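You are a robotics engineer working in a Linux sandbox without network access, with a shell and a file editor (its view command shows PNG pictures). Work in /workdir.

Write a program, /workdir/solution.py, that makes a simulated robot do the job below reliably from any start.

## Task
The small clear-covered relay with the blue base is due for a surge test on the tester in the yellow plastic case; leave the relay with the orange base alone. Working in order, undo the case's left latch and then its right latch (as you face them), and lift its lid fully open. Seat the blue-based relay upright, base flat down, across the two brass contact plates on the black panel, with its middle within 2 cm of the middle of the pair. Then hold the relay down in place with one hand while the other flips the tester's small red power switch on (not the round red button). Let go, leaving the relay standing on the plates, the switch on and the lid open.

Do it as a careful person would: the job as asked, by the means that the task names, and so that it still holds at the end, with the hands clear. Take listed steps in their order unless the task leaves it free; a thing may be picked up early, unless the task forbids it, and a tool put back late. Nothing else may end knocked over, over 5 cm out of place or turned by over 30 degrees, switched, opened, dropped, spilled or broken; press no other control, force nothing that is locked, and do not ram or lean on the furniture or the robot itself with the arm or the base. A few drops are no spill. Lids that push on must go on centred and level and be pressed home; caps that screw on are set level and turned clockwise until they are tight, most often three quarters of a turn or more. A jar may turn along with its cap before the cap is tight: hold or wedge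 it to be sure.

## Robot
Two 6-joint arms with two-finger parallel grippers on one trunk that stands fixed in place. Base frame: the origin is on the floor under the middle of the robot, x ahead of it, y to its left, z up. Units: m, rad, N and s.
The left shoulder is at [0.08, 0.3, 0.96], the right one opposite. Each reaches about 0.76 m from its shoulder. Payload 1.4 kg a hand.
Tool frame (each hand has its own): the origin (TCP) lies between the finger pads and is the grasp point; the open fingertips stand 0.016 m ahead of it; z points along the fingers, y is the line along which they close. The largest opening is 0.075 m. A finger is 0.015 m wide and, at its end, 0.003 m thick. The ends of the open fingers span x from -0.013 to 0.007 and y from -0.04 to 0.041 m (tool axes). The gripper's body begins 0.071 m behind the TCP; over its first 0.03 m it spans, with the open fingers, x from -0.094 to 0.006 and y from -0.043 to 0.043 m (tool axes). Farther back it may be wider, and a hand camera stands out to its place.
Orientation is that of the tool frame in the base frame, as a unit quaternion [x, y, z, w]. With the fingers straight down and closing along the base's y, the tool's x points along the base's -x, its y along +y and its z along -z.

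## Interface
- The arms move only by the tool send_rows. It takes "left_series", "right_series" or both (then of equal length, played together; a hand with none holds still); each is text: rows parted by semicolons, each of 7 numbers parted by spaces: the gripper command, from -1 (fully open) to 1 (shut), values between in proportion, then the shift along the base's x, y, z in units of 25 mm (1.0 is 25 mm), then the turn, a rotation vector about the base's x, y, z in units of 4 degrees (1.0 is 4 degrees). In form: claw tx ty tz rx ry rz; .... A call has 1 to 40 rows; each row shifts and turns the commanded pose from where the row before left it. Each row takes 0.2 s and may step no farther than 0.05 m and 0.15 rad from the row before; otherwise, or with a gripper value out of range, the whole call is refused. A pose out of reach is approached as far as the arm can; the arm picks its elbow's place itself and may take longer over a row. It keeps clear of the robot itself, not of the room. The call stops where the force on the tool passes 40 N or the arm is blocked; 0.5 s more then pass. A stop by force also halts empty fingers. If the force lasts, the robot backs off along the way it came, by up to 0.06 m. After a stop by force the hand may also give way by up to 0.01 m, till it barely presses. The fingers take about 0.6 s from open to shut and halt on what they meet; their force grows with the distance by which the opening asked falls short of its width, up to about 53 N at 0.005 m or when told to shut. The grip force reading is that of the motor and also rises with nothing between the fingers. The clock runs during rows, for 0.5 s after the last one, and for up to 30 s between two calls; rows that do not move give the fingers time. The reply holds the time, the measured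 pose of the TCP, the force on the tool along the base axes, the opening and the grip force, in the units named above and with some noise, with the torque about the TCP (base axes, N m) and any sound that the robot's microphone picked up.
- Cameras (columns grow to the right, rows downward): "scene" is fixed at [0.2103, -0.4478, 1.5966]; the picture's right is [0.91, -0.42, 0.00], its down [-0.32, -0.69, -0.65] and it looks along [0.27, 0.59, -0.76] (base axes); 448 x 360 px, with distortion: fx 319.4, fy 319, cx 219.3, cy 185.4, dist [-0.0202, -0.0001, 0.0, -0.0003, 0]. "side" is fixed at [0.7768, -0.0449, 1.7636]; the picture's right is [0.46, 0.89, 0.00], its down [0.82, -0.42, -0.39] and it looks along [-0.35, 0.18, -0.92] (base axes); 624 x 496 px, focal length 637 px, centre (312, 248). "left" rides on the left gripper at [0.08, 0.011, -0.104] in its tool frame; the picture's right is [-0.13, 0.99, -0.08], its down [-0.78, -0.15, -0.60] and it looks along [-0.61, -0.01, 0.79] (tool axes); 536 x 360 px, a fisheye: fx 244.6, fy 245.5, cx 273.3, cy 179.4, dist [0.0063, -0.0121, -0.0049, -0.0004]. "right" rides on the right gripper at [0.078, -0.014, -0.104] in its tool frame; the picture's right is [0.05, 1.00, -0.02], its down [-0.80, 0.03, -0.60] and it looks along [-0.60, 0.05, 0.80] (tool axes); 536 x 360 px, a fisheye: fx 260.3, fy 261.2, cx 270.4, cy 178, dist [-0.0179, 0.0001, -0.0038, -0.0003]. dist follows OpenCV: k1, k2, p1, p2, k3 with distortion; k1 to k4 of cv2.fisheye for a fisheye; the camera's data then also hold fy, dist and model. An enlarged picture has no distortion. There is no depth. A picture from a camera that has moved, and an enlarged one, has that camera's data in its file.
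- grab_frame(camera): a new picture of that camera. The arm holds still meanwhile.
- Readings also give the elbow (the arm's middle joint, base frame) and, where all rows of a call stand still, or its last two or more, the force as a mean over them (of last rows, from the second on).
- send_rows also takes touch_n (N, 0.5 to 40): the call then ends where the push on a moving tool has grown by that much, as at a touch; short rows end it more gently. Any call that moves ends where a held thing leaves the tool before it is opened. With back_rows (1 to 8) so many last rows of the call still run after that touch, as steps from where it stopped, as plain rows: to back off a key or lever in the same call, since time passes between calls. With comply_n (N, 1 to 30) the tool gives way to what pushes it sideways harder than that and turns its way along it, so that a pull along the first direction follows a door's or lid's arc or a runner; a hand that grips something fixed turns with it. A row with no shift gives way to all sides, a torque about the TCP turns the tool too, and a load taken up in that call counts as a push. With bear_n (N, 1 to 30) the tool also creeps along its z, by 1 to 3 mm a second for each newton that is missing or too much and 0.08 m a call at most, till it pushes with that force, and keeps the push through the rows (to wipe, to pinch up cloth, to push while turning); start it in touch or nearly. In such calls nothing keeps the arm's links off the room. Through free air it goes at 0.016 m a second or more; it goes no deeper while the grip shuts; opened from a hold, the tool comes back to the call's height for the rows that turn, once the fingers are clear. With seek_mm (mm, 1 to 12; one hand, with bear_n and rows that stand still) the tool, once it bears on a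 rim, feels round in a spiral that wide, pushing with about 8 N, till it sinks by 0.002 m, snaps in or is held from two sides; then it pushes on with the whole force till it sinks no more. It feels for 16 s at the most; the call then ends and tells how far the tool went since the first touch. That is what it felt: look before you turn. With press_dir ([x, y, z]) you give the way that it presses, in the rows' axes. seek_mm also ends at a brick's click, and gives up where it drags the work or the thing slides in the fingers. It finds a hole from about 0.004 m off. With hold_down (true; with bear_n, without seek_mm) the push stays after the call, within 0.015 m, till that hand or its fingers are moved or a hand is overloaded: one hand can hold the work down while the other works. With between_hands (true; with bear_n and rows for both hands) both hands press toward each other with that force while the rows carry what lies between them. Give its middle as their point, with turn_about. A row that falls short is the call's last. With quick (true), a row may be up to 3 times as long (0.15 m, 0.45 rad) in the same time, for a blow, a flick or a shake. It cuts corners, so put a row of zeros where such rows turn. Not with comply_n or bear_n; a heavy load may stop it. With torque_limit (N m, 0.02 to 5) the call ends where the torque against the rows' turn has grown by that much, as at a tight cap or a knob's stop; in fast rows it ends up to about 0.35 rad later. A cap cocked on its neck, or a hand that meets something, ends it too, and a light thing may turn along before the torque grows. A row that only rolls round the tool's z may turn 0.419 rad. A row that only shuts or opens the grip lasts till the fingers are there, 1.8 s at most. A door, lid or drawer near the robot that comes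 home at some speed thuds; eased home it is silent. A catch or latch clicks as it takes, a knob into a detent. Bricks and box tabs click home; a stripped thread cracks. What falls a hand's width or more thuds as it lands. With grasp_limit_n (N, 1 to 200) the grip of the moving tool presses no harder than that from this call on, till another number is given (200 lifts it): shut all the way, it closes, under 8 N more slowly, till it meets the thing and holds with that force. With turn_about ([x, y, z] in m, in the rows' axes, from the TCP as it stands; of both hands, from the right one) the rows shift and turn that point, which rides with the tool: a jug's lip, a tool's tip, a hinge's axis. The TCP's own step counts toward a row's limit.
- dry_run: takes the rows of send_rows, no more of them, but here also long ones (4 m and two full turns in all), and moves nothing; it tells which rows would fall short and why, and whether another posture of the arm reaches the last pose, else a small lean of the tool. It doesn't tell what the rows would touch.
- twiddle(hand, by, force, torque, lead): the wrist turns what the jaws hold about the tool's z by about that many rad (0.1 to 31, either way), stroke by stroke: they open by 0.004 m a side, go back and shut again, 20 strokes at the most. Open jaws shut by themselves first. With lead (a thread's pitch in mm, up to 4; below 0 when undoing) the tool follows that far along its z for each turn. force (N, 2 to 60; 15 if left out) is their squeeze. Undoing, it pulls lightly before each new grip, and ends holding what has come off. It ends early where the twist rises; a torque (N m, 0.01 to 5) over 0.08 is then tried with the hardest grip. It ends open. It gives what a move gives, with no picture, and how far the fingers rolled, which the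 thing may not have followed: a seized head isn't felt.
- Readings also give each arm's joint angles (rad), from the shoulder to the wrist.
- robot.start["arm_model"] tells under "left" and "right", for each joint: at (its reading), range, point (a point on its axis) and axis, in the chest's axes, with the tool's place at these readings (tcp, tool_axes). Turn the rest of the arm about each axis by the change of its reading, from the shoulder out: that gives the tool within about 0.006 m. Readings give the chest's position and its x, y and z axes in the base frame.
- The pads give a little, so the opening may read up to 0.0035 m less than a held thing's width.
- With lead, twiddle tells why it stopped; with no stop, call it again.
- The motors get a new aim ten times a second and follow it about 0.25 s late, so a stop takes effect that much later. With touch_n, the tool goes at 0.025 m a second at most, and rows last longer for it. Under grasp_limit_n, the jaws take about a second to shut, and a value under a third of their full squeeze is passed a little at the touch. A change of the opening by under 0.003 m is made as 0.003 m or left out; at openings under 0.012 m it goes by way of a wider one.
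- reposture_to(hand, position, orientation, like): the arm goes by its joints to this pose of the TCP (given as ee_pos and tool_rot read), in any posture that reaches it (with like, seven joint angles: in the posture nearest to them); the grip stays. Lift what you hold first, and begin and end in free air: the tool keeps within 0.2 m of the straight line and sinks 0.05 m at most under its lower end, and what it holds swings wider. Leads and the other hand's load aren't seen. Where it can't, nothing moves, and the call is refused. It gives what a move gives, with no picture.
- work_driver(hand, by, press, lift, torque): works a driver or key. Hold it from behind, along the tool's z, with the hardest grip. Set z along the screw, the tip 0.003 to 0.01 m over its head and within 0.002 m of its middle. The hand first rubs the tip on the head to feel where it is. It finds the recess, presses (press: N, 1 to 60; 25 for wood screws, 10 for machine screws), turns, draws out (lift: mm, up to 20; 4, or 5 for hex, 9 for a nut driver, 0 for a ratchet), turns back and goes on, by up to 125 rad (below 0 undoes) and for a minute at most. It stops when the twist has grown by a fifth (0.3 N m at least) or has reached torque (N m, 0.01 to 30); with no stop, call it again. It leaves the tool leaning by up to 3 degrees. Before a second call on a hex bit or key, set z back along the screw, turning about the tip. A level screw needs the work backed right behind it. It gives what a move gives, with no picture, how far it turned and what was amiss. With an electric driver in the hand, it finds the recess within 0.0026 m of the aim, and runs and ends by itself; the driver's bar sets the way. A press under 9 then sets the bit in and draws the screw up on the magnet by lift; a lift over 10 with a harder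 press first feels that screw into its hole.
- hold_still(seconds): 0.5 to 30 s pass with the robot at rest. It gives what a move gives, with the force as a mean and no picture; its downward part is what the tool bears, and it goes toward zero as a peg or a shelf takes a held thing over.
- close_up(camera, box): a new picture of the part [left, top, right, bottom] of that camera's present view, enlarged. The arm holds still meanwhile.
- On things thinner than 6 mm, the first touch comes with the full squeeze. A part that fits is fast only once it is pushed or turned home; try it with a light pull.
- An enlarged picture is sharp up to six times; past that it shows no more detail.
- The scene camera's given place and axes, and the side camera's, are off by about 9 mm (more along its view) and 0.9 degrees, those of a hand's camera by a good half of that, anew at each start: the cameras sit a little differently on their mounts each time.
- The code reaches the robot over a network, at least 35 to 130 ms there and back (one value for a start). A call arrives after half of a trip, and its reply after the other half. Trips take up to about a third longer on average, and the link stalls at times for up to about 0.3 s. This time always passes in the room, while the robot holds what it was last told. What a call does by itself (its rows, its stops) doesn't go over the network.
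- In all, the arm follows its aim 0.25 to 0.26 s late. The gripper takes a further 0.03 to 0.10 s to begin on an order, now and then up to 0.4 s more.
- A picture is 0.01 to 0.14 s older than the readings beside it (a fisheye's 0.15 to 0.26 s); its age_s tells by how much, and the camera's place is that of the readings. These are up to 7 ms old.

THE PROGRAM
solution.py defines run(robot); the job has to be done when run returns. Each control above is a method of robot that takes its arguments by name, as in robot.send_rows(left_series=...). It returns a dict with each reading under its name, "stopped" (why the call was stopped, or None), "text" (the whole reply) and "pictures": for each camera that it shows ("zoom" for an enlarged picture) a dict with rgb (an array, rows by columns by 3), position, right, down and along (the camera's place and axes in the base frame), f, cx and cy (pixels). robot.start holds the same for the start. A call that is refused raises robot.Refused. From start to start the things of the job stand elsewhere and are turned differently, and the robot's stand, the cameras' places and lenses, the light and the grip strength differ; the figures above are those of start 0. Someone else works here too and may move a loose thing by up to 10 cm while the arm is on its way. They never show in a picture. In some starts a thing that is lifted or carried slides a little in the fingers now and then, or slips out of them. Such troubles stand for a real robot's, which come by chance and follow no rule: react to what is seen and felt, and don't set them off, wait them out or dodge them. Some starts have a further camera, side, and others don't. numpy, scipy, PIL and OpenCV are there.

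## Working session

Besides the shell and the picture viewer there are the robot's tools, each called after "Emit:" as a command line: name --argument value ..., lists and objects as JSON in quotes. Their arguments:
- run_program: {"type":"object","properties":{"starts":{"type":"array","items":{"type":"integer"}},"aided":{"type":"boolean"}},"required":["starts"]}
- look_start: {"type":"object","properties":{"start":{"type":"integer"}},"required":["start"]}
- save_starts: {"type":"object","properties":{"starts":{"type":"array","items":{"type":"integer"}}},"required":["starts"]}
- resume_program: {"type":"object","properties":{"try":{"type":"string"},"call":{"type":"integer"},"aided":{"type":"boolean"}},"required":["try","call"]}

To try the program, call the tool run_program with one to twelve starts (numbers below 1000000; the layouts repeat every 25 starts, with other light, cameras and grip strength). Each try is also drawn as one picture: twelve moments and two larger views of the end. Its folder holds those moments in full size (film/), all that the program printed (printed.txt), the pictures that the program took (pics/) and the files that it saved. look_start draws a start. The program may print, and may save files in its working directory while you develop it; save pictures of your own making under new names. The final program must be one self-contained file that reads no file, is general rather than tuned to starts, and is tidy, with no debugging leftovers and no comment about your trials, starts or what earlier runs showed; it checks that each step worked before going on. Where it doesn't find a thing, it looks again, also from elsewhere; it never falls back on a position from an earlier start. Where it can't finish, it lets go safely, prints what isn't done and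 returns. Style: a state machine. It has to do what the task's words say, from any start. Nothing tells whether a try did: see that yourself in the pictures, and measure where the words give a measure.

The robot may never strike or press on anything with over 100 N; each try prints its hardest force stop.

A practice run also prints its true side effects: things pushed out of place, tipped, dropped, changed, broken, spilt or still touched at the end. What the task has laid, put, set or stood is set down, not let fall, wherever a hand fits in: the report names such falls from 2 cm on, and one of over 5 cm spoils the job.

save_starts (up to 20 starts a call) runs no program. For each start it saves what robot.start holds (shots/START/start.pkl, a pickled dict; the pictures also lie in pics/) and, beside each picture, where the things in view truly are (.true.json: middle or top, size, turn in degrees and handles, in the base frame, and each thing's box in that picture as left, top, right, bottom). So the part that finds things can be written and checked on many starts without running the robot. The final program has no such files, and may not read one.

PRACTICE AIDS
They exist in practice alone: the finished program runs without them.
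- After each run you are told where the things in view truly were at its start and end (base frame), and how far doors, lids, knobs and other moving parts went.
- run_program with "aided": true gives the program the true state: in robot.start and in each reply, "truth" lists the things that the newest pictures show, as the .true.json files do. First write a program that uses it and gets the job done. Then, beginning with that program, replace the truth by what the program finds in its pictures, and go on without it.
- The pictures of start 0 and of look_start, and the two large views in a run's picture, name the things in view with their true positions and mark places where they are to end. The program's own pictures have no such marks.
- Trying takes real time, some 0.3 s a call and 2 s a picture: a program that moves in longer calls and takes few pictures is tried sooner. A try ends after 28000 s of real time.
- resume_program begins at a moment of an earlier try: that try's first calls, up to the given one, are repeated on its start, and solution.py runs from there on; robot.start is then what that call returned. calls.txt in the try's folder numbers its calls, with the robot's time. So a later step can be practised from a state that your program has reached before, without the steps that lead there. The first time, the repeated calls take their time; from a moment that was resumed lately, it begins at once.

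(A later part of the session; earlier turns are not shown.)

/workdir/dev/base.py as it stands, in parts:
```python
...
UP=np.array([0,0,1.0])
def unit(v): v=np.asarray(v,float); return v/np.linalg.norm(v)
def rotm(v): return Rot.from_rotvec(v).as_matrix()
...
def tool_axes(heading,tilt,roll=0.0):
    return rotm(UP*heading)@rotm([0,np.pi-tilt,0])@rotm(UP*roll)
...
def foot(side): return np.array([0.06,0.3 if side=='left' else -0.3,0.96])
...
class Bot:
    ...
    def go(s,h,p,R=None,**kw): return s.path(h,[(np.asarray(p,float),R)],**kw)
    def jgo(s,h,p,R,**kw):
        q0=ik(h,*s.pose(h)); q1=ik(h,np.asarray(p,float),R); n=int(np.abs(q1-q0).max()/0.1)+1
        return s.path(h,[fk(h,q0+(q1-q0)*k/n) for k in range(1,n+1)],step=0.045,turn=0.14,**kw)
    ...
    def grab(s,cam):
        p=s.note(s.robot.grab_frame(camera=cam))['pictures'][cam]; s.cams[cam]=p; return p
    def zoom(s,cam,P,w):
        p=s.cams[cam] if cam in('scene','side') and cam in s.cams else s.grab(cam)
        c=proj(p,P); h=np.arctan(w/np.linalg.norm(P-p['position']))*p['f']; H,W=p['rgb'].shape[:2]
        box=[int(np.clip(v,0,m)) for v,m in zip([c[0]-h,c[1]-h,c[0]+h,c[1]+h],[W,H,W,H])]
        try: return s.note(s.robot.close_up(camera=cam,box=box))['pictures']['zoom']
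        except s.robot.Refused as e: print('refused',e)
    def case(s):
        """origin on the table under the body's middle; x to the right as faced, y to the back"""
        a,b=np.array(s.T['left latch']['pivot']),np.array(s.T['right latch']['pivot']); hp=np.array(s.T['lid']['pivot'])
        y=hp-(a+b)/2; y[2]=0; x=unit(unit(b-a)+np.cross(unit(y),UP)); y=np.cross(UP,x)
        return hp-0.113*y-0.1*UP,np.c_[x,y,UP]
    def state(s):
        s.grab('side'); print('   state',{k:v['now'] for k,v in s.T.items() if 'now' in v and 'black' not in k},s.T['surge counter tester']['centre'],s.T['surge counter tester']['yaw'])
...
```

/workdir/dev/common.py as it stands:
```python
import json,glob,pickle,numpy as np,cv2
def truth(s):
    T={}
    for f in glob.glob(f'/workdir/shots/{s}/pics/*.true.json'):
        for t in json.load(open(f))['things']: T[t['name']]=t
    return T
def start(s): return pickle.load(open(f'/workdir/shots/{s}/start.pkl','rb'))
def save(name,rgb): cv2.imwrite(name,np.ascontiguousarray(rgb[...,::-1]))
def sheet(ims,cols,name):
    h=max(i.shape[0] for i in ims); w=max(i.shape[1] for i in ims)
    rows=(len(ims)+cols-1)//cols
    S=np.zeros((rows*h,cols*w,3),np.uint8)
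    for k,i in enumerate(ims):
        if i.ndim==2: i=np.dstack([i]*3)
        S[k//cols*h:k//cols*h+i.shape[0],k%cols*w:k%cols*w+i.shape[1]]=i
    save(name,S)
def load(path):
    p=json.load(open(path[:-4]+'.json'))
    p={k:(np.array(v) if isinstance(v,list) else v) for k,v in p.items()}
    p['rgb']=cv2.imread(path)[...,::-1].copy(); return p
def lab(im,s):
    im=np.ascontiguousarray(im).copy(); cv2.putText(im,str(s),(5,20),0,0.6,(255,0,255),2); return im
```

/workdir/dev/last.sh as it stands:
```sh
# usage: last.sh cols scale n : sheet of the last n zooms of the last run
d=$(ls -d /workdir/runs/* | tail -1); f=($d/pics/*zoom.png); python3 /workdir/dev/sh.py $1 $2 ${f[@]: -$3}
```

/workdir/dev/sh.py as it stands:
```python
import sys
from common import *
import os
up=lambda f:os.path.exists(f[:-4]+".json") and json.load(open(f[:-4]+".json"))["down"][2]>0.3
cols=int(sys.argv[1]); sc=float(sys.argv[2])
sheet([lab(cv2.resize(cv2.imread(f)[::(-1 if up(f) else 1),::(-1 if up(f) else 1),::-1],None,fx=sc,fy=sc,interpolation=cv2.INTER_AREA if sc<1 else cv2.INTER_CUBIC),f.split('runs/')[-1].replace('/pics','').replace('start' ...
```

View /workdir/dev/v/s.png

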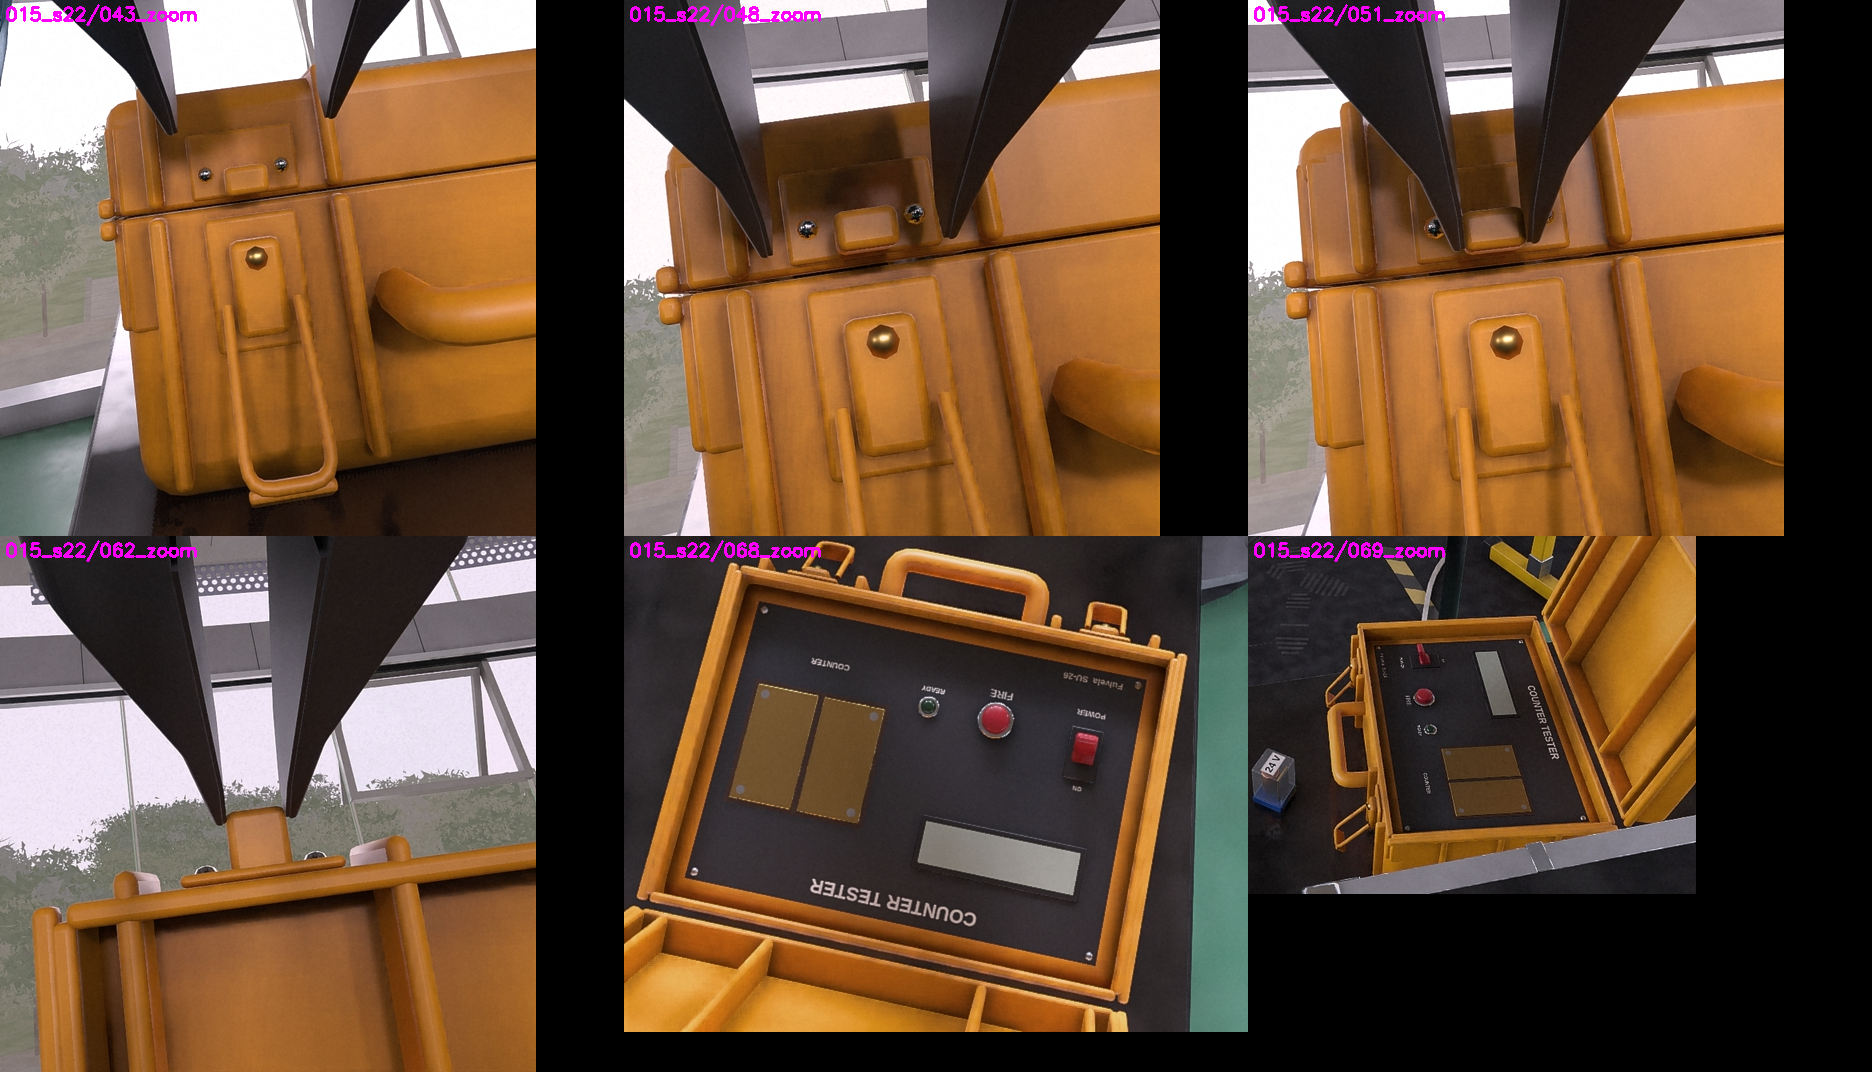

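```bash
cd /workdir/dev; cat > lay.py <<'E'
from common import *
from base import *
def layout(s):
    T=truth(s)
    if s+25<40: T={**truth(s+25),**T}
    hp=np.array(T['surge counter tester lid']['pivot']); c=T['surge counter tester']
    C=rotm(UP*np.radians(c['yaw']))
    if 'surge counter tester left latch' in T and 'surge counter tester right latch' in T:
        a,b=[np.array(T[f'surge counter tester {k} latch']['pivot']) for k in('left','right')]
        y=hp-(a+b)/2; y[2]=0; x=unit(unit(b-a)+np.cross(unit(y),UP)+0.7*C[:,0]); C=np.c_[x,np.cross(UP,x),UP]
    O=np.array(T['surge counter tester lid']['centre']); O[2]=(c['foot_top_z'][0]+hp[2]-0.1)/2
    return T,O,C
if __name__=='__main__':
  for s in range(25):
    T,O,C=layout(s); L=lambda n:(C.T@(np.array(T[n]['centre'])-O))[:2].round(3) if n in T else None
    d=lambda h,p:round(np.linalg.norm((O+C@np.array(p)-foot(h))[:2]),2)
    hb=T.get('deep black case left handle'); o=T.get('110 volt relay')
    rel=None
    if hb and o:
        ax=np.array(hb['axis']); B=np.c_[np.cross(ax,UP),ax,UP]; rel=[(B.T@(np.array(x)-hb['pivot']))[:2].round(3).tolist() for x in(o['centre'],O,T['24 volt relay']['centre'],[0,0,0])],round(np.degrees(np.arctan2(*(B.T@C[:,0])[1::-1])))
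    print(s,'blue',L('24 volt relay'),'or',L('110 volt relay'),'| sw',d('left',[-.1,-.04,0]),d('right',[-.1,-.04,0]),'pad',d('left',[.075,0,0]),d('right',[.075,0,0]),'|',rel)
  for s in (8,9,2):
    T=truth(s)
    for k in T:
        if 'black' in k and ('size' in T[k] or 'lid' in k): print(T[k])
E
python3 lay.py
```

```text
0 blue [ 0.191 -0.226] or [ 0.286 -0.14 ] | sw 0.54 0.77 pad 0.67 0.75 | ([[-0.075, -0.125], [-0.313, 0.088], [-0.189, -0.182], [-0.571, -0.556]], -16)
1 blue [-0.114 -0.249] or [ 0.161 -0.238] | sw 0.56 0.64 pad 0.73 0.7 | ([[-0.074, -0.123], [-0.269, 0.086], [-0.344, -0.177], [-0.561, -0.51]], 9)
2 blue [-0.036 -0.284] or [ 0.153 -0.282] | sw 0.52 0.65 pad 0.69 0.7 | ([[-0.073, -0.125], [-0.295, 0.105], [-0.253, -0.178], [-0.475, -0.517]], 16)
3 blue [ 0.028 -0.249] or [ 0.235 -0.184] | sw 0.81 0.56 pad 0.94 0.56 | ([[-0.074, -0.125], [-0.296, 0.075], [-0.285, -0.175], [-0.501, -0.634]], -4)
4 blue [ 0.133 -0.335] or [ 0.252 -0.185] | sw 0.8 0.53 pad 0.92 0.53 | ([[-0.074, -0.124], [-0.304, 0.086], [-0.209, -0.26], [-0.53, -0.587]], -6)
5 blue [ 0.181 -0.286] or [ 0.213 -0.198] | sw 0.53 0.72 pad 0.69 0.74 | ([[-0.073, -0.125], [-0.285, 0.075], [-0.107, -0.214], [-0.527, -0.563]], -1)
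6 blue [ 0.042 -0.332] or None | sw 0.38 0.91 pad 0.55 1.02 | None
7 blue [ 0.216 -0.214] or [ 0.252 -0.149] | sw 0.83 0.52 pad 0.96 0.54 | ([[-0.075, -0.125], [-0.296, 0.069], [-0.122, -0.182], [-0.618, -0.595]], -11)
8 blue [ 0.014 -0.257] or [ 0.213 -0.233] | sw 0.47 0.65 pad 0.64 0.68 | ([[-0.074, -0.124], [-0.299, 0.095], [-0.27, -0.159], [-0.519, -0.474]], 3)
9 blue [ 0.028 -0.223] or [ 0.15  -0.236] | sw 0.51 0.58 pad 0.68 0.64 | ([[-0.073, -0.125], [-0.269, 0.075], [-0.195, -0.138], [-0.511, -0.48]], 12)
10 blue [ 0.075 -0.195] or [ 0.206 -0.207] | sw 0.55 0.63 pad 0.72 0.68 | ([[-0.072, -0.125], [-0.288, 0.073], [-0.205, -0.119], [-0.579, -0.513]], 2)
11 blue [ 0.151 -0.216] or [ 0.238 -0.201] | sw 0.76 0.48 pad 0.91 0.52 | ([[-0.073, -0.125], [-0.31, 0.075], [-0.159, -0.14], [-0.602, -0.548]], 0)
12 blue [ 0.108 -0.251] or [ 0.182 -0.232] | sw 0.47 0.67 pad 0.64 0.72 | ([[-0.074, -0.125], [-0.298, 0.065], [-0.143, -0.159], [-0.5, -0.528]], 11)
13 blue [ 0.194 -0.292] or [ 0.242 -0.209] | sw 0.55 0.65 pad 0.72 0.68 | ([[-0.074, -0.124], [-0.309, 0.093], [-0.124, -0.206], [-0.602, -0.494]], -2)
14 blue [ 0.186 -0.184] or [ 0.244 -0.135] | sw 0.81 0.57 pad 0.92 0.54 | ([[-0.073, -0.126], [-0.265, 0.079], [-0.144, -0.154], [-0.544, -0.598]], -18)
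15 blue [-0.006 -0.259] or [ 0.262 -0.126] | sw 0.54 0.66 pad 0.67 0.63 | ([[-0.074, -0.124], [-0.283, 0.079], [-0.371, -0.166], [-0.542, -0.491]], -18)
16 blue [ 0.11  -0.254] or [ 0.264 -0.17 ] | sw 0.53 0.68 pad 0.67 0.66 | ([[-0.075, -0.125], [-0.292, 0.102], [-0.244, -0.171], [-0.543, -0.489]], -13)
17 blue [ 0.077 -0.26 ] or [ 0.186 -0.262] | sw 0.53 0.56 pad 0.71 0.62 | ([[-0.074, -0.125], [-0.317, 0.084], [-0.18, -0.15], [-0.581, -0.458]], 14)
18 blue [ 0.082 -0.237] or [ 0.205 -0.234] | sw 0.54 0.69 pad 0.71 0.74 | ([[-0.073, -0.125], [-0.312, 0.075], [-0.195, -0.146], [-0.541, -0.567]], 9)
19 blue [ 0.105 -0.323] or [ 0.23  -0.213] | sw 0.55 0.72 pad 0.71 0.74 | ([[-0.074, -0.125], [-0.306, 0.085], [-0.197, -0.236], [-0.544, -0.562]], 1)
20 blue [ 0.077 -0.272] or [ 0.265 -0.184] | sw 0.78 0.51 pad 0.91 0.51 | ([[-0.075, -0.124], [-0.303, 0.103], [-0.275, -0.177], [-0.589, -0.529]], -10)
21 blue [ 0.123 -0.217] or [ 0.188 -0.222] | sw 0.84 0.49 pad 0.99 0.54 | ([[-0.073, -0.124], [-0.275, 0.084], [-0.138, -0.124], [-0.538, -0.606]], 4)
22 blue [ 0.019 -0.215] or [ 0.22  -0.168] | sw 0.47 0.67 pad 0.61 0.65 | ([[-0.073, -0.124], [-0.267, 0.073], [-0.278, -0.142], [-0.457, -0.496]], -8)
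23 blue [ 0.021 -0.29 ] or [ 0.126 -0.261] | sw 0.46 0.66 pad 0.64 0.72 | ([[-0.074, -0.124], [-0.274, 0.084], [-0.165, -0.184], [-0.436, -0.518]], 18)
24 blue [-0.019 -0.253] or [ 0.182 -0.217] | sw 0.49 0.67 pad 0.66 0.7 | ([[-0.074, -0.126], [-0.264, 0.086], [-0.275, -0.168], [-0.516, -0.5]], 2)
{'name': 'deep black case', 'centre': [0.803, -0.399, 0.855], 'size': [0.46, 0.32, 0.215], 'yaw': -58.0, 'tilt': 0, 'foot_top_z': [0.747, 0.962], 'box': [1, 202, 125, 371]}
{'name': 'deep black case lid', 'centre': [0.803, -0.399, 1.015], 'handles': [[0.667, -0.482, 0.997]], 'moves': 'turns', 'axis': [-0.52, 0.85, 0.0], 'pivot': [0.942, -0.313, 0.963], 'now': -0.0, 'shut_open': [0.0, 100.0], 'box': [26, 313, 123, 402]}
```

```bash
cd /workdir/dev
cat > e6.py <<'E'
def run(robot):
    b=Bot(robot); b.grab('side'); b.grab('scene'); O,C=b.case(); W=lambda *p:O+C@np.array(p); hd=np.arctan2(C[1,1],C[0,1]); h='left'
    print(O,hd)
    R=tool_axes(hd-0.3,np.radians(25))
    b.jgo(h,W(-0.05,-0.1,0.27),R,opening=0.075); b.zoom(h,W(0,0,0.1),0.22)
    R=tool_axes(hd,np.radians(45))
    b.jgo(h,W(-0.1,-0.08,0.15),R,opening=0); b.zoom(h,W(-0.1,-0.04,0.1),0.12); b.zoom(h,W(-0.1,-0.04,0.1),0.04)
    b.jgo('right',W(0.05,-0.1,0.16),tool_axes(hd+1.0,np.radians(45))); b.zoom('right',W(-0.08,-0.04,0.1),0.06)
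    b.go(h,W(-0.1,-0.078,0.109),R); b.zoom('right',W(-0.08,-0.04,0.1),0.06)
    for y in np.arange(-0.07,-0.02,0.004):
        b.go(h,W(-0.1,y,0.109),R,rest=2); b.state()
        if b.T['power switch']['now']>10: break
    b.zoom('right',W(-0.08,-0.04,0.1),0.06)
    b.go(h,W(-0.1,-0.08,0.15),R); b.zoom(h,W(-0.1,-0.04,0.1),0.12); b.zoom('right',W(-0.08,-0.04,0.1),0.06); b.state()
E
cat base.py e6.py > ../solution.py
```

```text
(no output)
```

Emit:
resume_program --try "015_start22" --call 55 --aided true

```text
start 22: the program ran to its end; ended at 105 s after 44 calls; force stops 0; side effects: none; picture: runs/016_start22/film.png
truly, at the start (base frame, m): surge counter tester left latch middle [0.438, 0.161, 0.851], turned to 0.0 degrees (shut 0.0, open 168.0); surge counter tester right latch middle [0.51, -0.023, 0.851], turned to 0.0 degrees (shut 0.0, open 168.0); surge counter tester lid middle [0.589, 0.114, 0.876], turned to -0.0 degrees (shut 0.0, open 105.0); 24 volt relay middle [0.396, 0.018, 0.773], turned 81.0 degrees; 110 volt relay middle [0.513, -0.152, 0.773], turned -135.0 degrees; surge counter tester middle [0.568, 0.106, 0.794], turned -69.0 degrees; deep black case left handle middle [0.656, -0.152, 0.849], turned to -0.0 degrees (shut 0.0, open 90.0)
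truly, at the end (base frame, m): surge counter tester left latch middle [0.422, 0.155, 0.78], turned to 145.3 degrees (shut 0.0, open 168.0); surge counter tester right latch middle [0.491, -0.03, 0.783], turned to 139.4 degrees (shut 0.0, open 168.0); surge counter tester lid middle [0.752, 0.178, 0.946], turned to 105.0 degrees (shut 0.0, open 105.0); 24 volt relay middle [0.396, 0.018, 0.773], turned 81.0 degrees; counter tester contact pad top [0.618, 0.045, 0.828], turned -69.0 degrees; surge counter tester power switch middle [0.525, 0.197, 0.84], turned to 18.0 degrees (shut -18.0, open 18.0); surge counter tester fire button middle [0.534, 0.136, 0.832], slid to -0.0 (shut 0.0, open 0.004); surge counter tester middle [0.57, 0.107, 0.794], turned -69.0 degrees; 110 volt relay middle [0.513, -0.152, 0.773], turned -135.0 degrees; deep black case left handle middle [0.656, -0.152, 0.849], turned to -0.0 degrees (shut 0.0, open 90.0)
truly, parts that move: surge counter tester left latch turns from 0 (shut) to 168 (open) degrees: 0 at the start, 0 to 145.3 on the way, 145.3 at the end; surge counter tester right latch turns from 0 (shut) to 168 (open) degrees: 0 at the start, 0 to 139.4 on the way, 139.4 at the end; surge counter tester lid turns from 0 (shut) to 105 (open) degrees: -0 at the start, -0 to 105 on the way, 105 at the end; deep black case left handle turns from 0 (shut) to 90 (open) degrees: -0 at the start, -0 to -0 on the way, -0 at the end; deep black case lid turns from 0 (shut) to 100 (open) degrees: -0 at the start, -0 to -0 on the way, -0 at the end; surge counter tester power switch turns from -18 (shut) to 18 (open) degrees: -18 at the start, -18 to 18 on the way, 18 at the end; surge counter tester fire button slides from 0 (shut) to 4 (open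) mm: -0 at the start, -0 to -0 on the way, -0 at the end; deep black case left latch turns from 0 (shut) to 168 (open) degrees: 0 at the start, 0 to 0 on the way, 0 at the end
86, 0.858] err [-2.1 -1.2  4. ] F [0.6, -0.5, 2.1] op 0.0 
#18 l [0.4813, 0.1857, 0.8518] err [-7.9  3.  -2.2] F [-4.62, 1.58, 0.61] op 0.0 
   state {'left latch': 145.3, 'right latch': 139.3, 'lid': 105.0, 'power switch': -18.0, 'fire button': -0.0} [0.57, 0.107, 0.794] -69.0
#20 l [0.4866, 0.186, 0.8539] err [-6.3  1.8 -0.1] F [-3.58, 0.65, 0.24] op 0.0 
   state {'left latch': 145.3, 'right latch': 139.3, 'lid': 105.0, 'power switch': -18.0, 'fire button': -0.0} [0.57, 0.107, 0.794] -69.0
#22 l [0.4913, 0.1875, 0.8547] err [-5.3  1.9  0.7] F [-5.13, 1.89, 0.46] op 0.0 
   state {'left latch': 145.3, 'right latch': 139.3, 'lid': 105.0, 'power switch': -18.0, 'fire button': -0.0} [0.57, 0.107, 0.794] -69.0
#24 l [0.4936, 0.1891, 0.8533] err [-6.8  2.  -0.7] F [-4.41, 1.41, 1.32] op 0.0 
   state {'left latch': 145.3, 'right latch': 139.3, 'lid': 105.0, 'power switch': -18.0, 'fire button': -0.0} [0.57, 0.107, 0.794] -69.0
#26 l [0.4993, 0.1909, 0.8545] err [-4.8  2.4  0.5] F [-5.04, 1.37, 0.68] op 0.0 
   state {'left latch': 145.3, 'right latch': 139.3, 'lid': 105.0, 'power switch': -18.0, 'fire button': -0.0} [0.57, 0.107, 0.794] -69.0
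#28 l [0.5005, 0.1911, 0.8549] err [-7.3  1.1  0.9] F [-7.17, 1.32, 1.42] op 0.0 
   state {'left latch': 145.3, 'right latch': 139.3, 'lid': 105.0, 'power switch': -17.0, 'fire button': -0.0} [0.57, 0.107, 0.794] -69.0
#30 l [0.5007, 0.1913, 0.855] err [-10.8  -0.1   1. ] F [-8.42, 0.92, 2.56] op 0.0 
   state {'left latch': 145.3, 'right latch': 139.4, 'lid': 105.0, 'power switch': -17.0, 'fire button': -0.0} [0.57, 0.107, 0.794] -69.0
#32 l [0.5012, 0.1917, 0.8551] err [-14.1  -1.2   1.1] F [-10.14, 0.51, 3.76] op 0.0 
   state {'left latch': 145.3, 'right latch': 139.4, 'lid': 105.0, 'power switch': -16.5, 'fire button': -0.0} [0.57, 0.107, 0.794] -69.0
#34 l [0.5017, 0.192, 0.8553] err [-17.3  -2.3   1.3] F [-11.88, 0.13, 5.08] op 0.0 
   state {'left latch': 145.3, 'right latch': 139.4, 'lid': 105.0, 'power switch': -15.9, 'fire button': -0.0} [0.57, 0.107, 0.794] -69.0
#36 l [0.5132, 0.1972, 0.856] err [-9.5  1.4  2. ] F [-6.03, 0.85, 3.18] op 0.0 {'heard': 'click'}
   state {'left latch': 145.3, 'right latch': 139.4, 'lid': 105.0, 'power switch': 18.0, 'fire button': -0.0} [0.57, 0.107, 0.794] -69.0
#40 l [0.4812, 0.1798, 0.8928] err [ 1.3  0.7 -2.2] F [4.2, -2.6, -1.3] op 0.0 
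   state {'left latch': 145.3, 'right latch': 139.4, 'lid': 105.0, 'power switch': 18.0, 'fire button': -0.0} [0.57, 0.107, 0.794] -69.0
```

```bash
cd /workdir/dev; bash last.sh 4 0.9 8
```

```text
(no output)
```

```bash
cd /workdir && ls && ls dev && cat dev/base.py
```

```text
dev
pics
runs
shots
solution.py
start0
base.py
common.py
e1.py
e2.py
e3.py
e4.py
e5.py
e6.py
last.sh
lay.py
sh.py
v
import numpy as np, cv2, time, pickle
from scipy.spatial.transform import Rotation as Rot
UP=np.array([0,0,1.0])
def unit(v): v=np.asarray(v,float); return v/np.linalg.norm(v)
def rotm(v): return Rot.from_rotvec(v).as_matrix()
def rotv(R): return Rot.from_matrix(R).as_rotvec()
def tool_axes(heading,tilt,roll=0.0):
    return rotm(UP*heading)@rotm([0,np.pi-tilt,0])@rotm(UP*roll)
LO=np.array([-2.58,-1.536,0.035,-1.536,-1.536,-2.059]); HI=np.array([2.58,2.059,3.054,1.536,1.536,2.059])
L1,L2,BEND,L3=0.264,0.25224,0.24017,0.074
TOOL=np.array([0.044,0,0.1663])
def foot(side): return np.array([0.06,0.3 if side=='left' else -0.3,0.96])
def ik(side,p,R):
    w=p-R@TOOL-foot(side); a=np.arctan2(w[1],w[0])
    M=rotm(-UP*a)@R
    pitch=np.arctan2(M[0,2],M[2,2])%(2*np.pi); b=-np.arcsin(M[1,2]); c=np.arctan2(M[1,0],M[1,1])
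    r=np.hypot(w[0],w[1])-0.02-L3*np.sin(pitch); h=w[2]-L3*np.cos(pitch)
    k=(r*r+h*h-L1*L1-L2*L2)/(2*L1*L2)
    if abs(k)>1: return None
    e=np.arccos(k); q2=np.arctan2(r,h)-np.arctan2(L2*np.sin(e),L1+L2*np.cos(e))
    return np.array([a,q2,e+BEND,pitch-q2-e-BEND,b,c])
def fk(side,q):
    A=rotm(UP*q[0]); d=lambda t:A@np.array([np.sin(t),0,np.cos(t)])
    pitch=q[1]+q[2]+q[3]
    w=foot(side)+0.02*A[:,0]+L1*d(q[1])+L2*d(q[1]+q[2]-BEND)+L3*d(pitch)
    R=A@rotm([0,pitch,0])@rotm([q[4],0,0])@rotm(UP*q[5])
    return w+R@TOOL,R
def ok(q): return q is not None and (q>LO).all() and (q<HI).all()
def proj(p,P):
    d=np.asarray(P)-p['position']; x,y,z=d@p['right'],d@p['down'],d@p['along']
    if p.get('model')=='fisheye':
        r=np.hypot(x,y)+1e-12; t=np.arctan2(r,z); k=p['dist']; s=t*(1+k[0]*t**2+k[1]*t**4+k[2]*t**6+k[3]*t**8)/r
    elif p.get('model')=='radial':
        r2=(x*x+y*y)/z/z; k=p['dist']; s=(1+k[0]*r2+k[1]*r2*r2)/z
    else: s=1/z
    return np.stack([p['cx']+p['f']*x*s,p['cy']+p.get('fy',p['f'])*y*s],-1)
class Bot:
    def __init__(s,robot):
        s.robot=robot; s.r=robot.start; s.T={}; s.cams=dict(robot.start.get('pictures',{})); s.note(robot.start)
        if 'left_ee_pos' not in s.r: s.note(robot.hold_still(seconds=0.5))
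        s.claw={h:(1 if s.r[h+'_gripper_force']>5 else 1-2*min(1,s.r[h+'_opening']/0.075)) for h in('left','right')}
        s.cmd={h:s.pose(h) for h in('left','right')}
    def note(s,r):
        if 'left_ee_pos' in r: s.r=r
        for t in r.get('truth',[]) or []: s.T[t['name'].replace('surge counter tester ','')]=t
        return r
    def pose(s,h): return np.array(s.r[h+'_ee_pos']),Rot.from_quat(s.r[h+'_tool_rot']).as_matrix()
    def path(s,h,poses,opening=None,step=0.03,turn=0.12,rest=0,say=True,**kw):
        if opening is not None: s.claw[h]=1-2*opening/0.075
        p,R=s.cmd[h]; rows=[]
        for p2,R2 in poses:
            R2=R if R2 is None else R2
            if not ok(ik(h,p2,R2)): print('UNREACH',h,p2.round(3),ik(h,p2,R2))
            d=p2-p; w=rotv(R2@R.T); n=max(1,int(np.ceil(max(np.linalg.norm(d)/step,np.linalg.norm(w)/turn))))
            rows+=[np.r_[s.claw[h],d/n/0.025,np.degrees(w)/n/4]]*n; p,R=p2,R2
        rows+=[np.r_[s.claw[h],np.zeros(6)]]*rest
        for i in range(0,len(rows),40):
            r=s.note(s.robot.send_rows(**{h+'_series':';'.join(' '.join('%.4f'%v for v in x) for x in rows[i:i+40])},**kw))
            if r['stopped']: break
        s.cmd[h]=s.pose(h) if r['stopped'] else (p,R)
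        if say: s.say(h,p)
        return r
    def say(s,h,p=None):
        r=s.r; extra={k:v for k,v in r.items() if not k.startswith(('left_','right_','chest')) and 'joints allow' not in k and k not in('t','text','pictures','truth','arm_model') and v is not None}
        print('#%d'%s.robot._n,h[0],r[h+'_ee_pos'],'err',None if p is None else ((np.array(r[h+'_ee_pos'])-p)*1000).round(1),'F',r.get(h+'_mean force',r[h+'_force']),'op',r[h+'_opening'],extra or '')
    def go(s,h,p,R=None,**kw): return s.path(h,[(np.asarray(p,float),R)],**kw)
    def jgo(s,h,p,R,**kw):
        q0=ik(h,*s.pose(h)); q1=ik(h,np.asarray(p,float),R); n=int(np.abs(q1-q0).max()/0.1)+1
        return s.path(h,[fk(h,q0+(q1-q0)*k/n) for k in range(1,n+1)],step=0.045,turn=0.14,**kw)
    def grip(s,h,opening,**kw): return s.path(h,[],opening=opening,rest=2,**kw)
    def grab(s,cam):
        p=s.note(s.robot.grab_frame(camera=cam))['pictures'][cam]; s.cams[cam]=p; return p
    def zoom(s,cam,P,w):
        p=s.cams[cam] if cam in('scene','side') and cam in s.cams else s.grab(cam)
        c=proj(p,P); h=np.arctan(w/np.linalg.norm(P-p['position']))*p['f']; H,W=p['rgb'].shape[:2]
        box=[int(np.clip(v,0,m)) for v,m in zip([c[0]-h,c[1]-h,c[0]+h,c[1]+h],[W,H,W,H])]
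        try: return s.note(s.robot.close_up(camera=cam,box=box))['pictures']['zoom']
        except s.robot.Refused as e: print('refused',e)
    def case(s):
        """origin on the table under the body's middle; x to the right as faced, y to the back"""
        a,b=np.array(s.T['left latch']['pivot']),np.array(s.T['right latch']['pivot']); hp=np.array(s.T['lid']['pivot'])
        y=hp-(a+b)/2; y[2]=0; x=unit(unit(b-a)+np.cross(unit(y),UP)); y=np.cross(UP,x)
        return hp-0.113*y-0.1*UP,np.c_[x,y,UP]
    def state(s):
        s.grab('side'); print('   state',{k:v['now'] for k,v in s.T.items() if 'now' in v and 'black' not in k},s.T['surge counter tester']['centre'],s.T['surge counter tester']['yaw'])
def jac(h,q):
    p,R=fk(h,q); J=np.zeros((6,6))
    for i in range(6):
        p2,R2=fk(h,q+1e-5*np.eye(6)[i]); J[:,i]=np.r_[p2-p,rotv(R2@R.T)]/1e-5
    return J
KJ=np.array([80,80,80,10,10,10.])
def rawmove(b,h,a,c,n=None,rest=3,**kw):
    d=c[0]-a[0]; w=rotv(c[1]@a[1].T); n=n or max(1,int(np.ceil(max(np.linalg.norm(d)/0.015,np.linalg.norm(w)/0.06))))
    rows=[np.r_[b.claw[h],d/n/0.025,np.degrees(w)/n/4]]*n+[np.r_[b.claw[h],np.zeros(6)]]*rest
    r=b.note(b.robot.send_rows(**{h+'_series':';'.join(' '.join('%.4f'%v for v in x) for x in rows)},**kw)); b.say(h); return r
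def push(b,h,F,F0=np.zeros(3),**kw):
    q=ik(h,*b.pose(h)); G=jac(h,q)[:3].T/KJ[:,None]
    return rawmove(b,h,fk(h,q+G@F0),fk(h,q+G@F),**kw)

def lean(h,p,R,F):
    q=ik(h,p,R); return fk(h,q+jac(h,q)[:3].T@F/KJ)
```

```bash
cd /workdir && cat dev/common.py dev/lay.py dev/sh.py dev/last.sh dev/e5.py dev/e6.py
```

```text
import json,glob,pickle,numpy as np,cv2
def truth(s):
    T={}
    for f in glob.glob(f'/workdir/shots/{s}/pics/*.true.json'):
        for t in json.load(open(f))['things']: T[t['name']]=t
    return T
def start(s): return pickle.load(open(f'/workdir/shots/{s}/start.pkl','rb'))
def save(name,rgb): cv2.imwrite(name,np.ascontiguousarray(rgb[...,::-1]))
def sheet(ims,cols,name):
    h=max(i.shape[0] for i in ims); w=max(i.shape[1] for i in ims)
    rows=(len(ims)+cols-1)//cols
    S=np.zeros((rows*h,cols*w,3),np.uint8)
    for k,i in enumerate(ims):
        if i.ndim==2: i=np.dstack([i]*3)
        S[k//cols*h:k//cols*h+i.shape[0],k%cols*w:k%cols*w+i.shape[1]]=i
    save(name,S)
def load(path):
    p=json.load(open(path[:-4]+'.json'))
    p={k:(np.array(v) if isinstance(v,list) else v) for k,v in p.items()}
    p['rgb']=cv2.imread(path)[...,::-1].copy(); return p
def lab(im,s):
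    im=np.ascontiguousarray(im).copy(); cv2.putText(im,str(s),(5,20),0,0.6,(255,0,255),2); return im
from common import *
from base import *
def layout(s):
    T=truth(s)
    if s+25<40: T={**truth(s+25),**T}
    hp=np.array(T['surge counter tester lid']['pivot']); c=T['surge counter tester']
    C=rotm(UP*np.radians(c['yaw']))
    if 'surge counter tester left latch' in T and 'surge counter tester right latch' in T:
        a,b=[np.array(T[f'surge counter tester {k} latch']['pivot']) for k in('left','right')]
        y=hp-(a+b)/2; y[2]=0; x=unit(unit(b-a)+np.cross(unit(y),UP)+0.7*C[:,0]); C=np.c_[x,np.cross(UP,x),UP]
    O=np.array(T['surge counter tester lid']['centre']); O[2]=(c['foot_top_z'][0]+hp[2]-0.1)/2
    return T,O,C
if __name__=='__main__':
  for s in range(25):
    T,O,C=layout(s); L=lambda n:(C.T@(np.array(T[n]['centre'])-O))[:2].round(3) if n in T else None
    d=lambda h,p:round(np.linalg.norm((O+C@np.array(p)-foot(h))[:2]),2)
    hb=T.get('deep black case left handle'); o=T.get('110 volt relay')
    rel=None
    if hb and o:
        ax=np.array(hb['axis']); B=np.c_[np.cross(ax,UP),ax,UP]; rel=[(B.T@(np.array(x)-hb['pivot']))[:2].round(3).tolist() for x in(o['centre'],O,T['24 volt relay']['centre'],[0,0,0])],round(np.degrees(np.arctan2(*(B.T@C[:,0])[1::-1])))
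    print(s,'blue',L('24 volt relay'),'or',L('110 volt relay'),'| sw',d('left',[-.1,-.04,0]),d('right',[-.1,-.04,0]),'pad',d('left',[.075,0,0]),d('right',[.075,0,0]),'|',rel)
  for s in (8,9,2):
    T=truth(s)
    for k in T:
        if 'black' in k and ('size' in T[k] or 'lid' in k): print(T[k])
import sys
from common import *
import os
up=lambda f:os.path.exists(f[:-4]+".json") and json.load(open(f[:-4]+".json"))["down"][2]>0.3
cols=int(sys.argv[1]); sc=float(sys.argv[2])
sheet([lab(cv2.resize(cv2.imread(f)[::(-1 if up(f) else 1),::(-1 if up(f) else 1),::-1],None,fx=sc,fy=sc,interpolation=cv2.INTER_AREA if sc<1 else cv2.INTER_CUBIC),f.split('runs/')[-1].replace('/pics','').replace('start','s')[:-4]) for f in sys.argv[3:]],cols,'/workdir/dev/v/s.png')
# usage: last.sh cols scale n : sheet of the last n zooms of the last run
d=$(ls -d /workdir/runs/* | tail -1); f=($d/pics/*zoom.png); python3 /workdir/dev/sh.py $1 $2 ${f[@]: -$3}
def run(robot):
    b=Bot(robot); O,C=b.case(); W=lambda *p:O+C@np.array(p); hd=np.arctan2(C[1,1],C[0,1])
    for k in('left','right'): b.go(k,b.pose(k)[0]+[-0.04,0,0.1],tool_axes(0,0.6))
    for h,sx,roll in(('left',-0.099,1),('right',0.099,-1)):
        home=b.pose(h)
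        if not ok(ik(h,W(sx,-0.12,0.14),tool_axes(hd,np.radians(25),roll*np.pi/2))): roll=-roll
        R=tool_axes(hd,np.radians(25),roll*np.pi/2); print(roll)
        b.jgo(h,W(sx,-0.16,0.18),R,opening=0)
        t=-0.016*R[:,2]
        tip=lambda:print('      tip',(C.T@(b.pose(h)[0]-t-O)*1000).round(1))
        b.go(h,W(sx,-0.125,0.128)+t,R); tip()
        b.go(h,W(sx,-0.100,0.126)+t,R,step=0.004); tip()
        for k in range(2): b.go(h,*lean(h,b.pose(h)[0],R,C@[0,4,-12]),step=0.004); tip()
        b.grip(h,0.012); b.state(); tip()
        b.go(h,b.pose(h)[0],R,opening=0)
        P=[]
        for a in(20,40,60,80,100,120,140,155):
            R=tool_axes(hd,np.radians(25+20*a/155),roll*np.pi/2); r=np.interp(a,[20,60],[0.05,0.038]); a=np.radians(a)
            P.append((W(sx,-0.1226-r*np.sin(a),0.068+r*np.cos(a))-0.016*R[:,2]+0.012*R[:,0],R))
        b.path(h,P[:4],step=0.01); b.state()
        b.path(h,P[4:],step=0.01); b.state()
        b.path(h,[(b.pose(h)[0]+C@[0,-0.02,0.01],None),(W(sx,-0.19,0.18),None)]); b.state()
        b.jgo(h,*home)
    h='left'; sx=-0.099; R=tool_axes(hd,np.radians(60))
    b.jgo(h,W(sx,-0.17,0.13),R,opening=0.04); b.zoom(h,W(sx,-0.12,0.09),0.08)
    b.go(h,W(sx,-0.128,0.114),R,step=0.01);b.go(h,W(sx,-0.128,0.114),R,step=0.01); b.zoom(h,W(sx,-0.12,0.1),0.06)
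    b.grip(h,0)
    if b.r['left_opening']>0.02: return
    b.zoom(h,W(sx,-0.12,0.1),0.06)
    p0=b.pose(h)[0]; H=W(sx,0.113,0.1)
    for a0,a1 in((0,20),(20,45),(45,70),(70,90)):
        b.path(h,[(H+rotm(-C[:,0]*np.radians(a))@(p0-H),R) for a in np.linspace(a0,a1,7)[1:]]); b.state()
    b.zoom(h,b.pose(h)[0],0.06)
    b.grip(h,0.04); b.state()
    b.go(h,W(-0.15,-0.2,0.33),R); b.state()
    b.zoom('side',W(0,0,0.1),0.16); b.zoom('scene',W(0,0,0.1),0.2)
    for k,v in b.T.items():
        if 'black' not in k and 'latch' not in k: print(v, (C.T@(np.array(v['centre'])-b.case()[0])).round(4) if 'centre' in v else '')
def run(robot):
    b=Bot(robot); b.grab('side'); b.grab('scene'); O,C=b.case(); W=lambda *p:O+C@np.array(p); hd=np.arctan2(C[1,1],C[0,1]); h='left'
    print(O,hd)
    R=tool_axes(hd-0.3,np.radians(25))
    b.jgo(h,W(-0.05,-0.1,0.27),R,opening=0.075); b.zoom(h,W(0,0,0.1),0.22)
    R=tool_axes(hd,np.radians(45))
    b.jgo(h,W(-0.1,-0.08,0.15),R,opening=0); b.zoom(h,W(-0.1,-0.04,0.1),0.12); b.zoom(h,W(-0.1,-0.04,0.1),0.04)
    b.jgo('right',W(0.05,-0.1,0.16),tool_axes(hd+1.0,np.radians(45))); b.zoom('right',W(-0.08,-0.04,0.1),0.06)
    b.go(h,W(-0.1,-0.078,0.109),R); b.zoom('right',W(-0.08,-0.04,0.1),0.06)
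    for y in np.arange(-0.07,-0.02,0.004):
        b.go(h,W(-0.1,y,0.109),R,rest=2); b.state()
        if b.T['power switch']['now']>10: break
    b.zoom('right',W(-0.08,-0.04,0.1),0.06)
    b.go(h,W(-0.1,-0.08,0.15),R); b.zoom(h,W(-0.1,-0.04,0.1),0.12); b.zoom('right',W(-0.08,-0.04,0.1),0.06); b.state()
```

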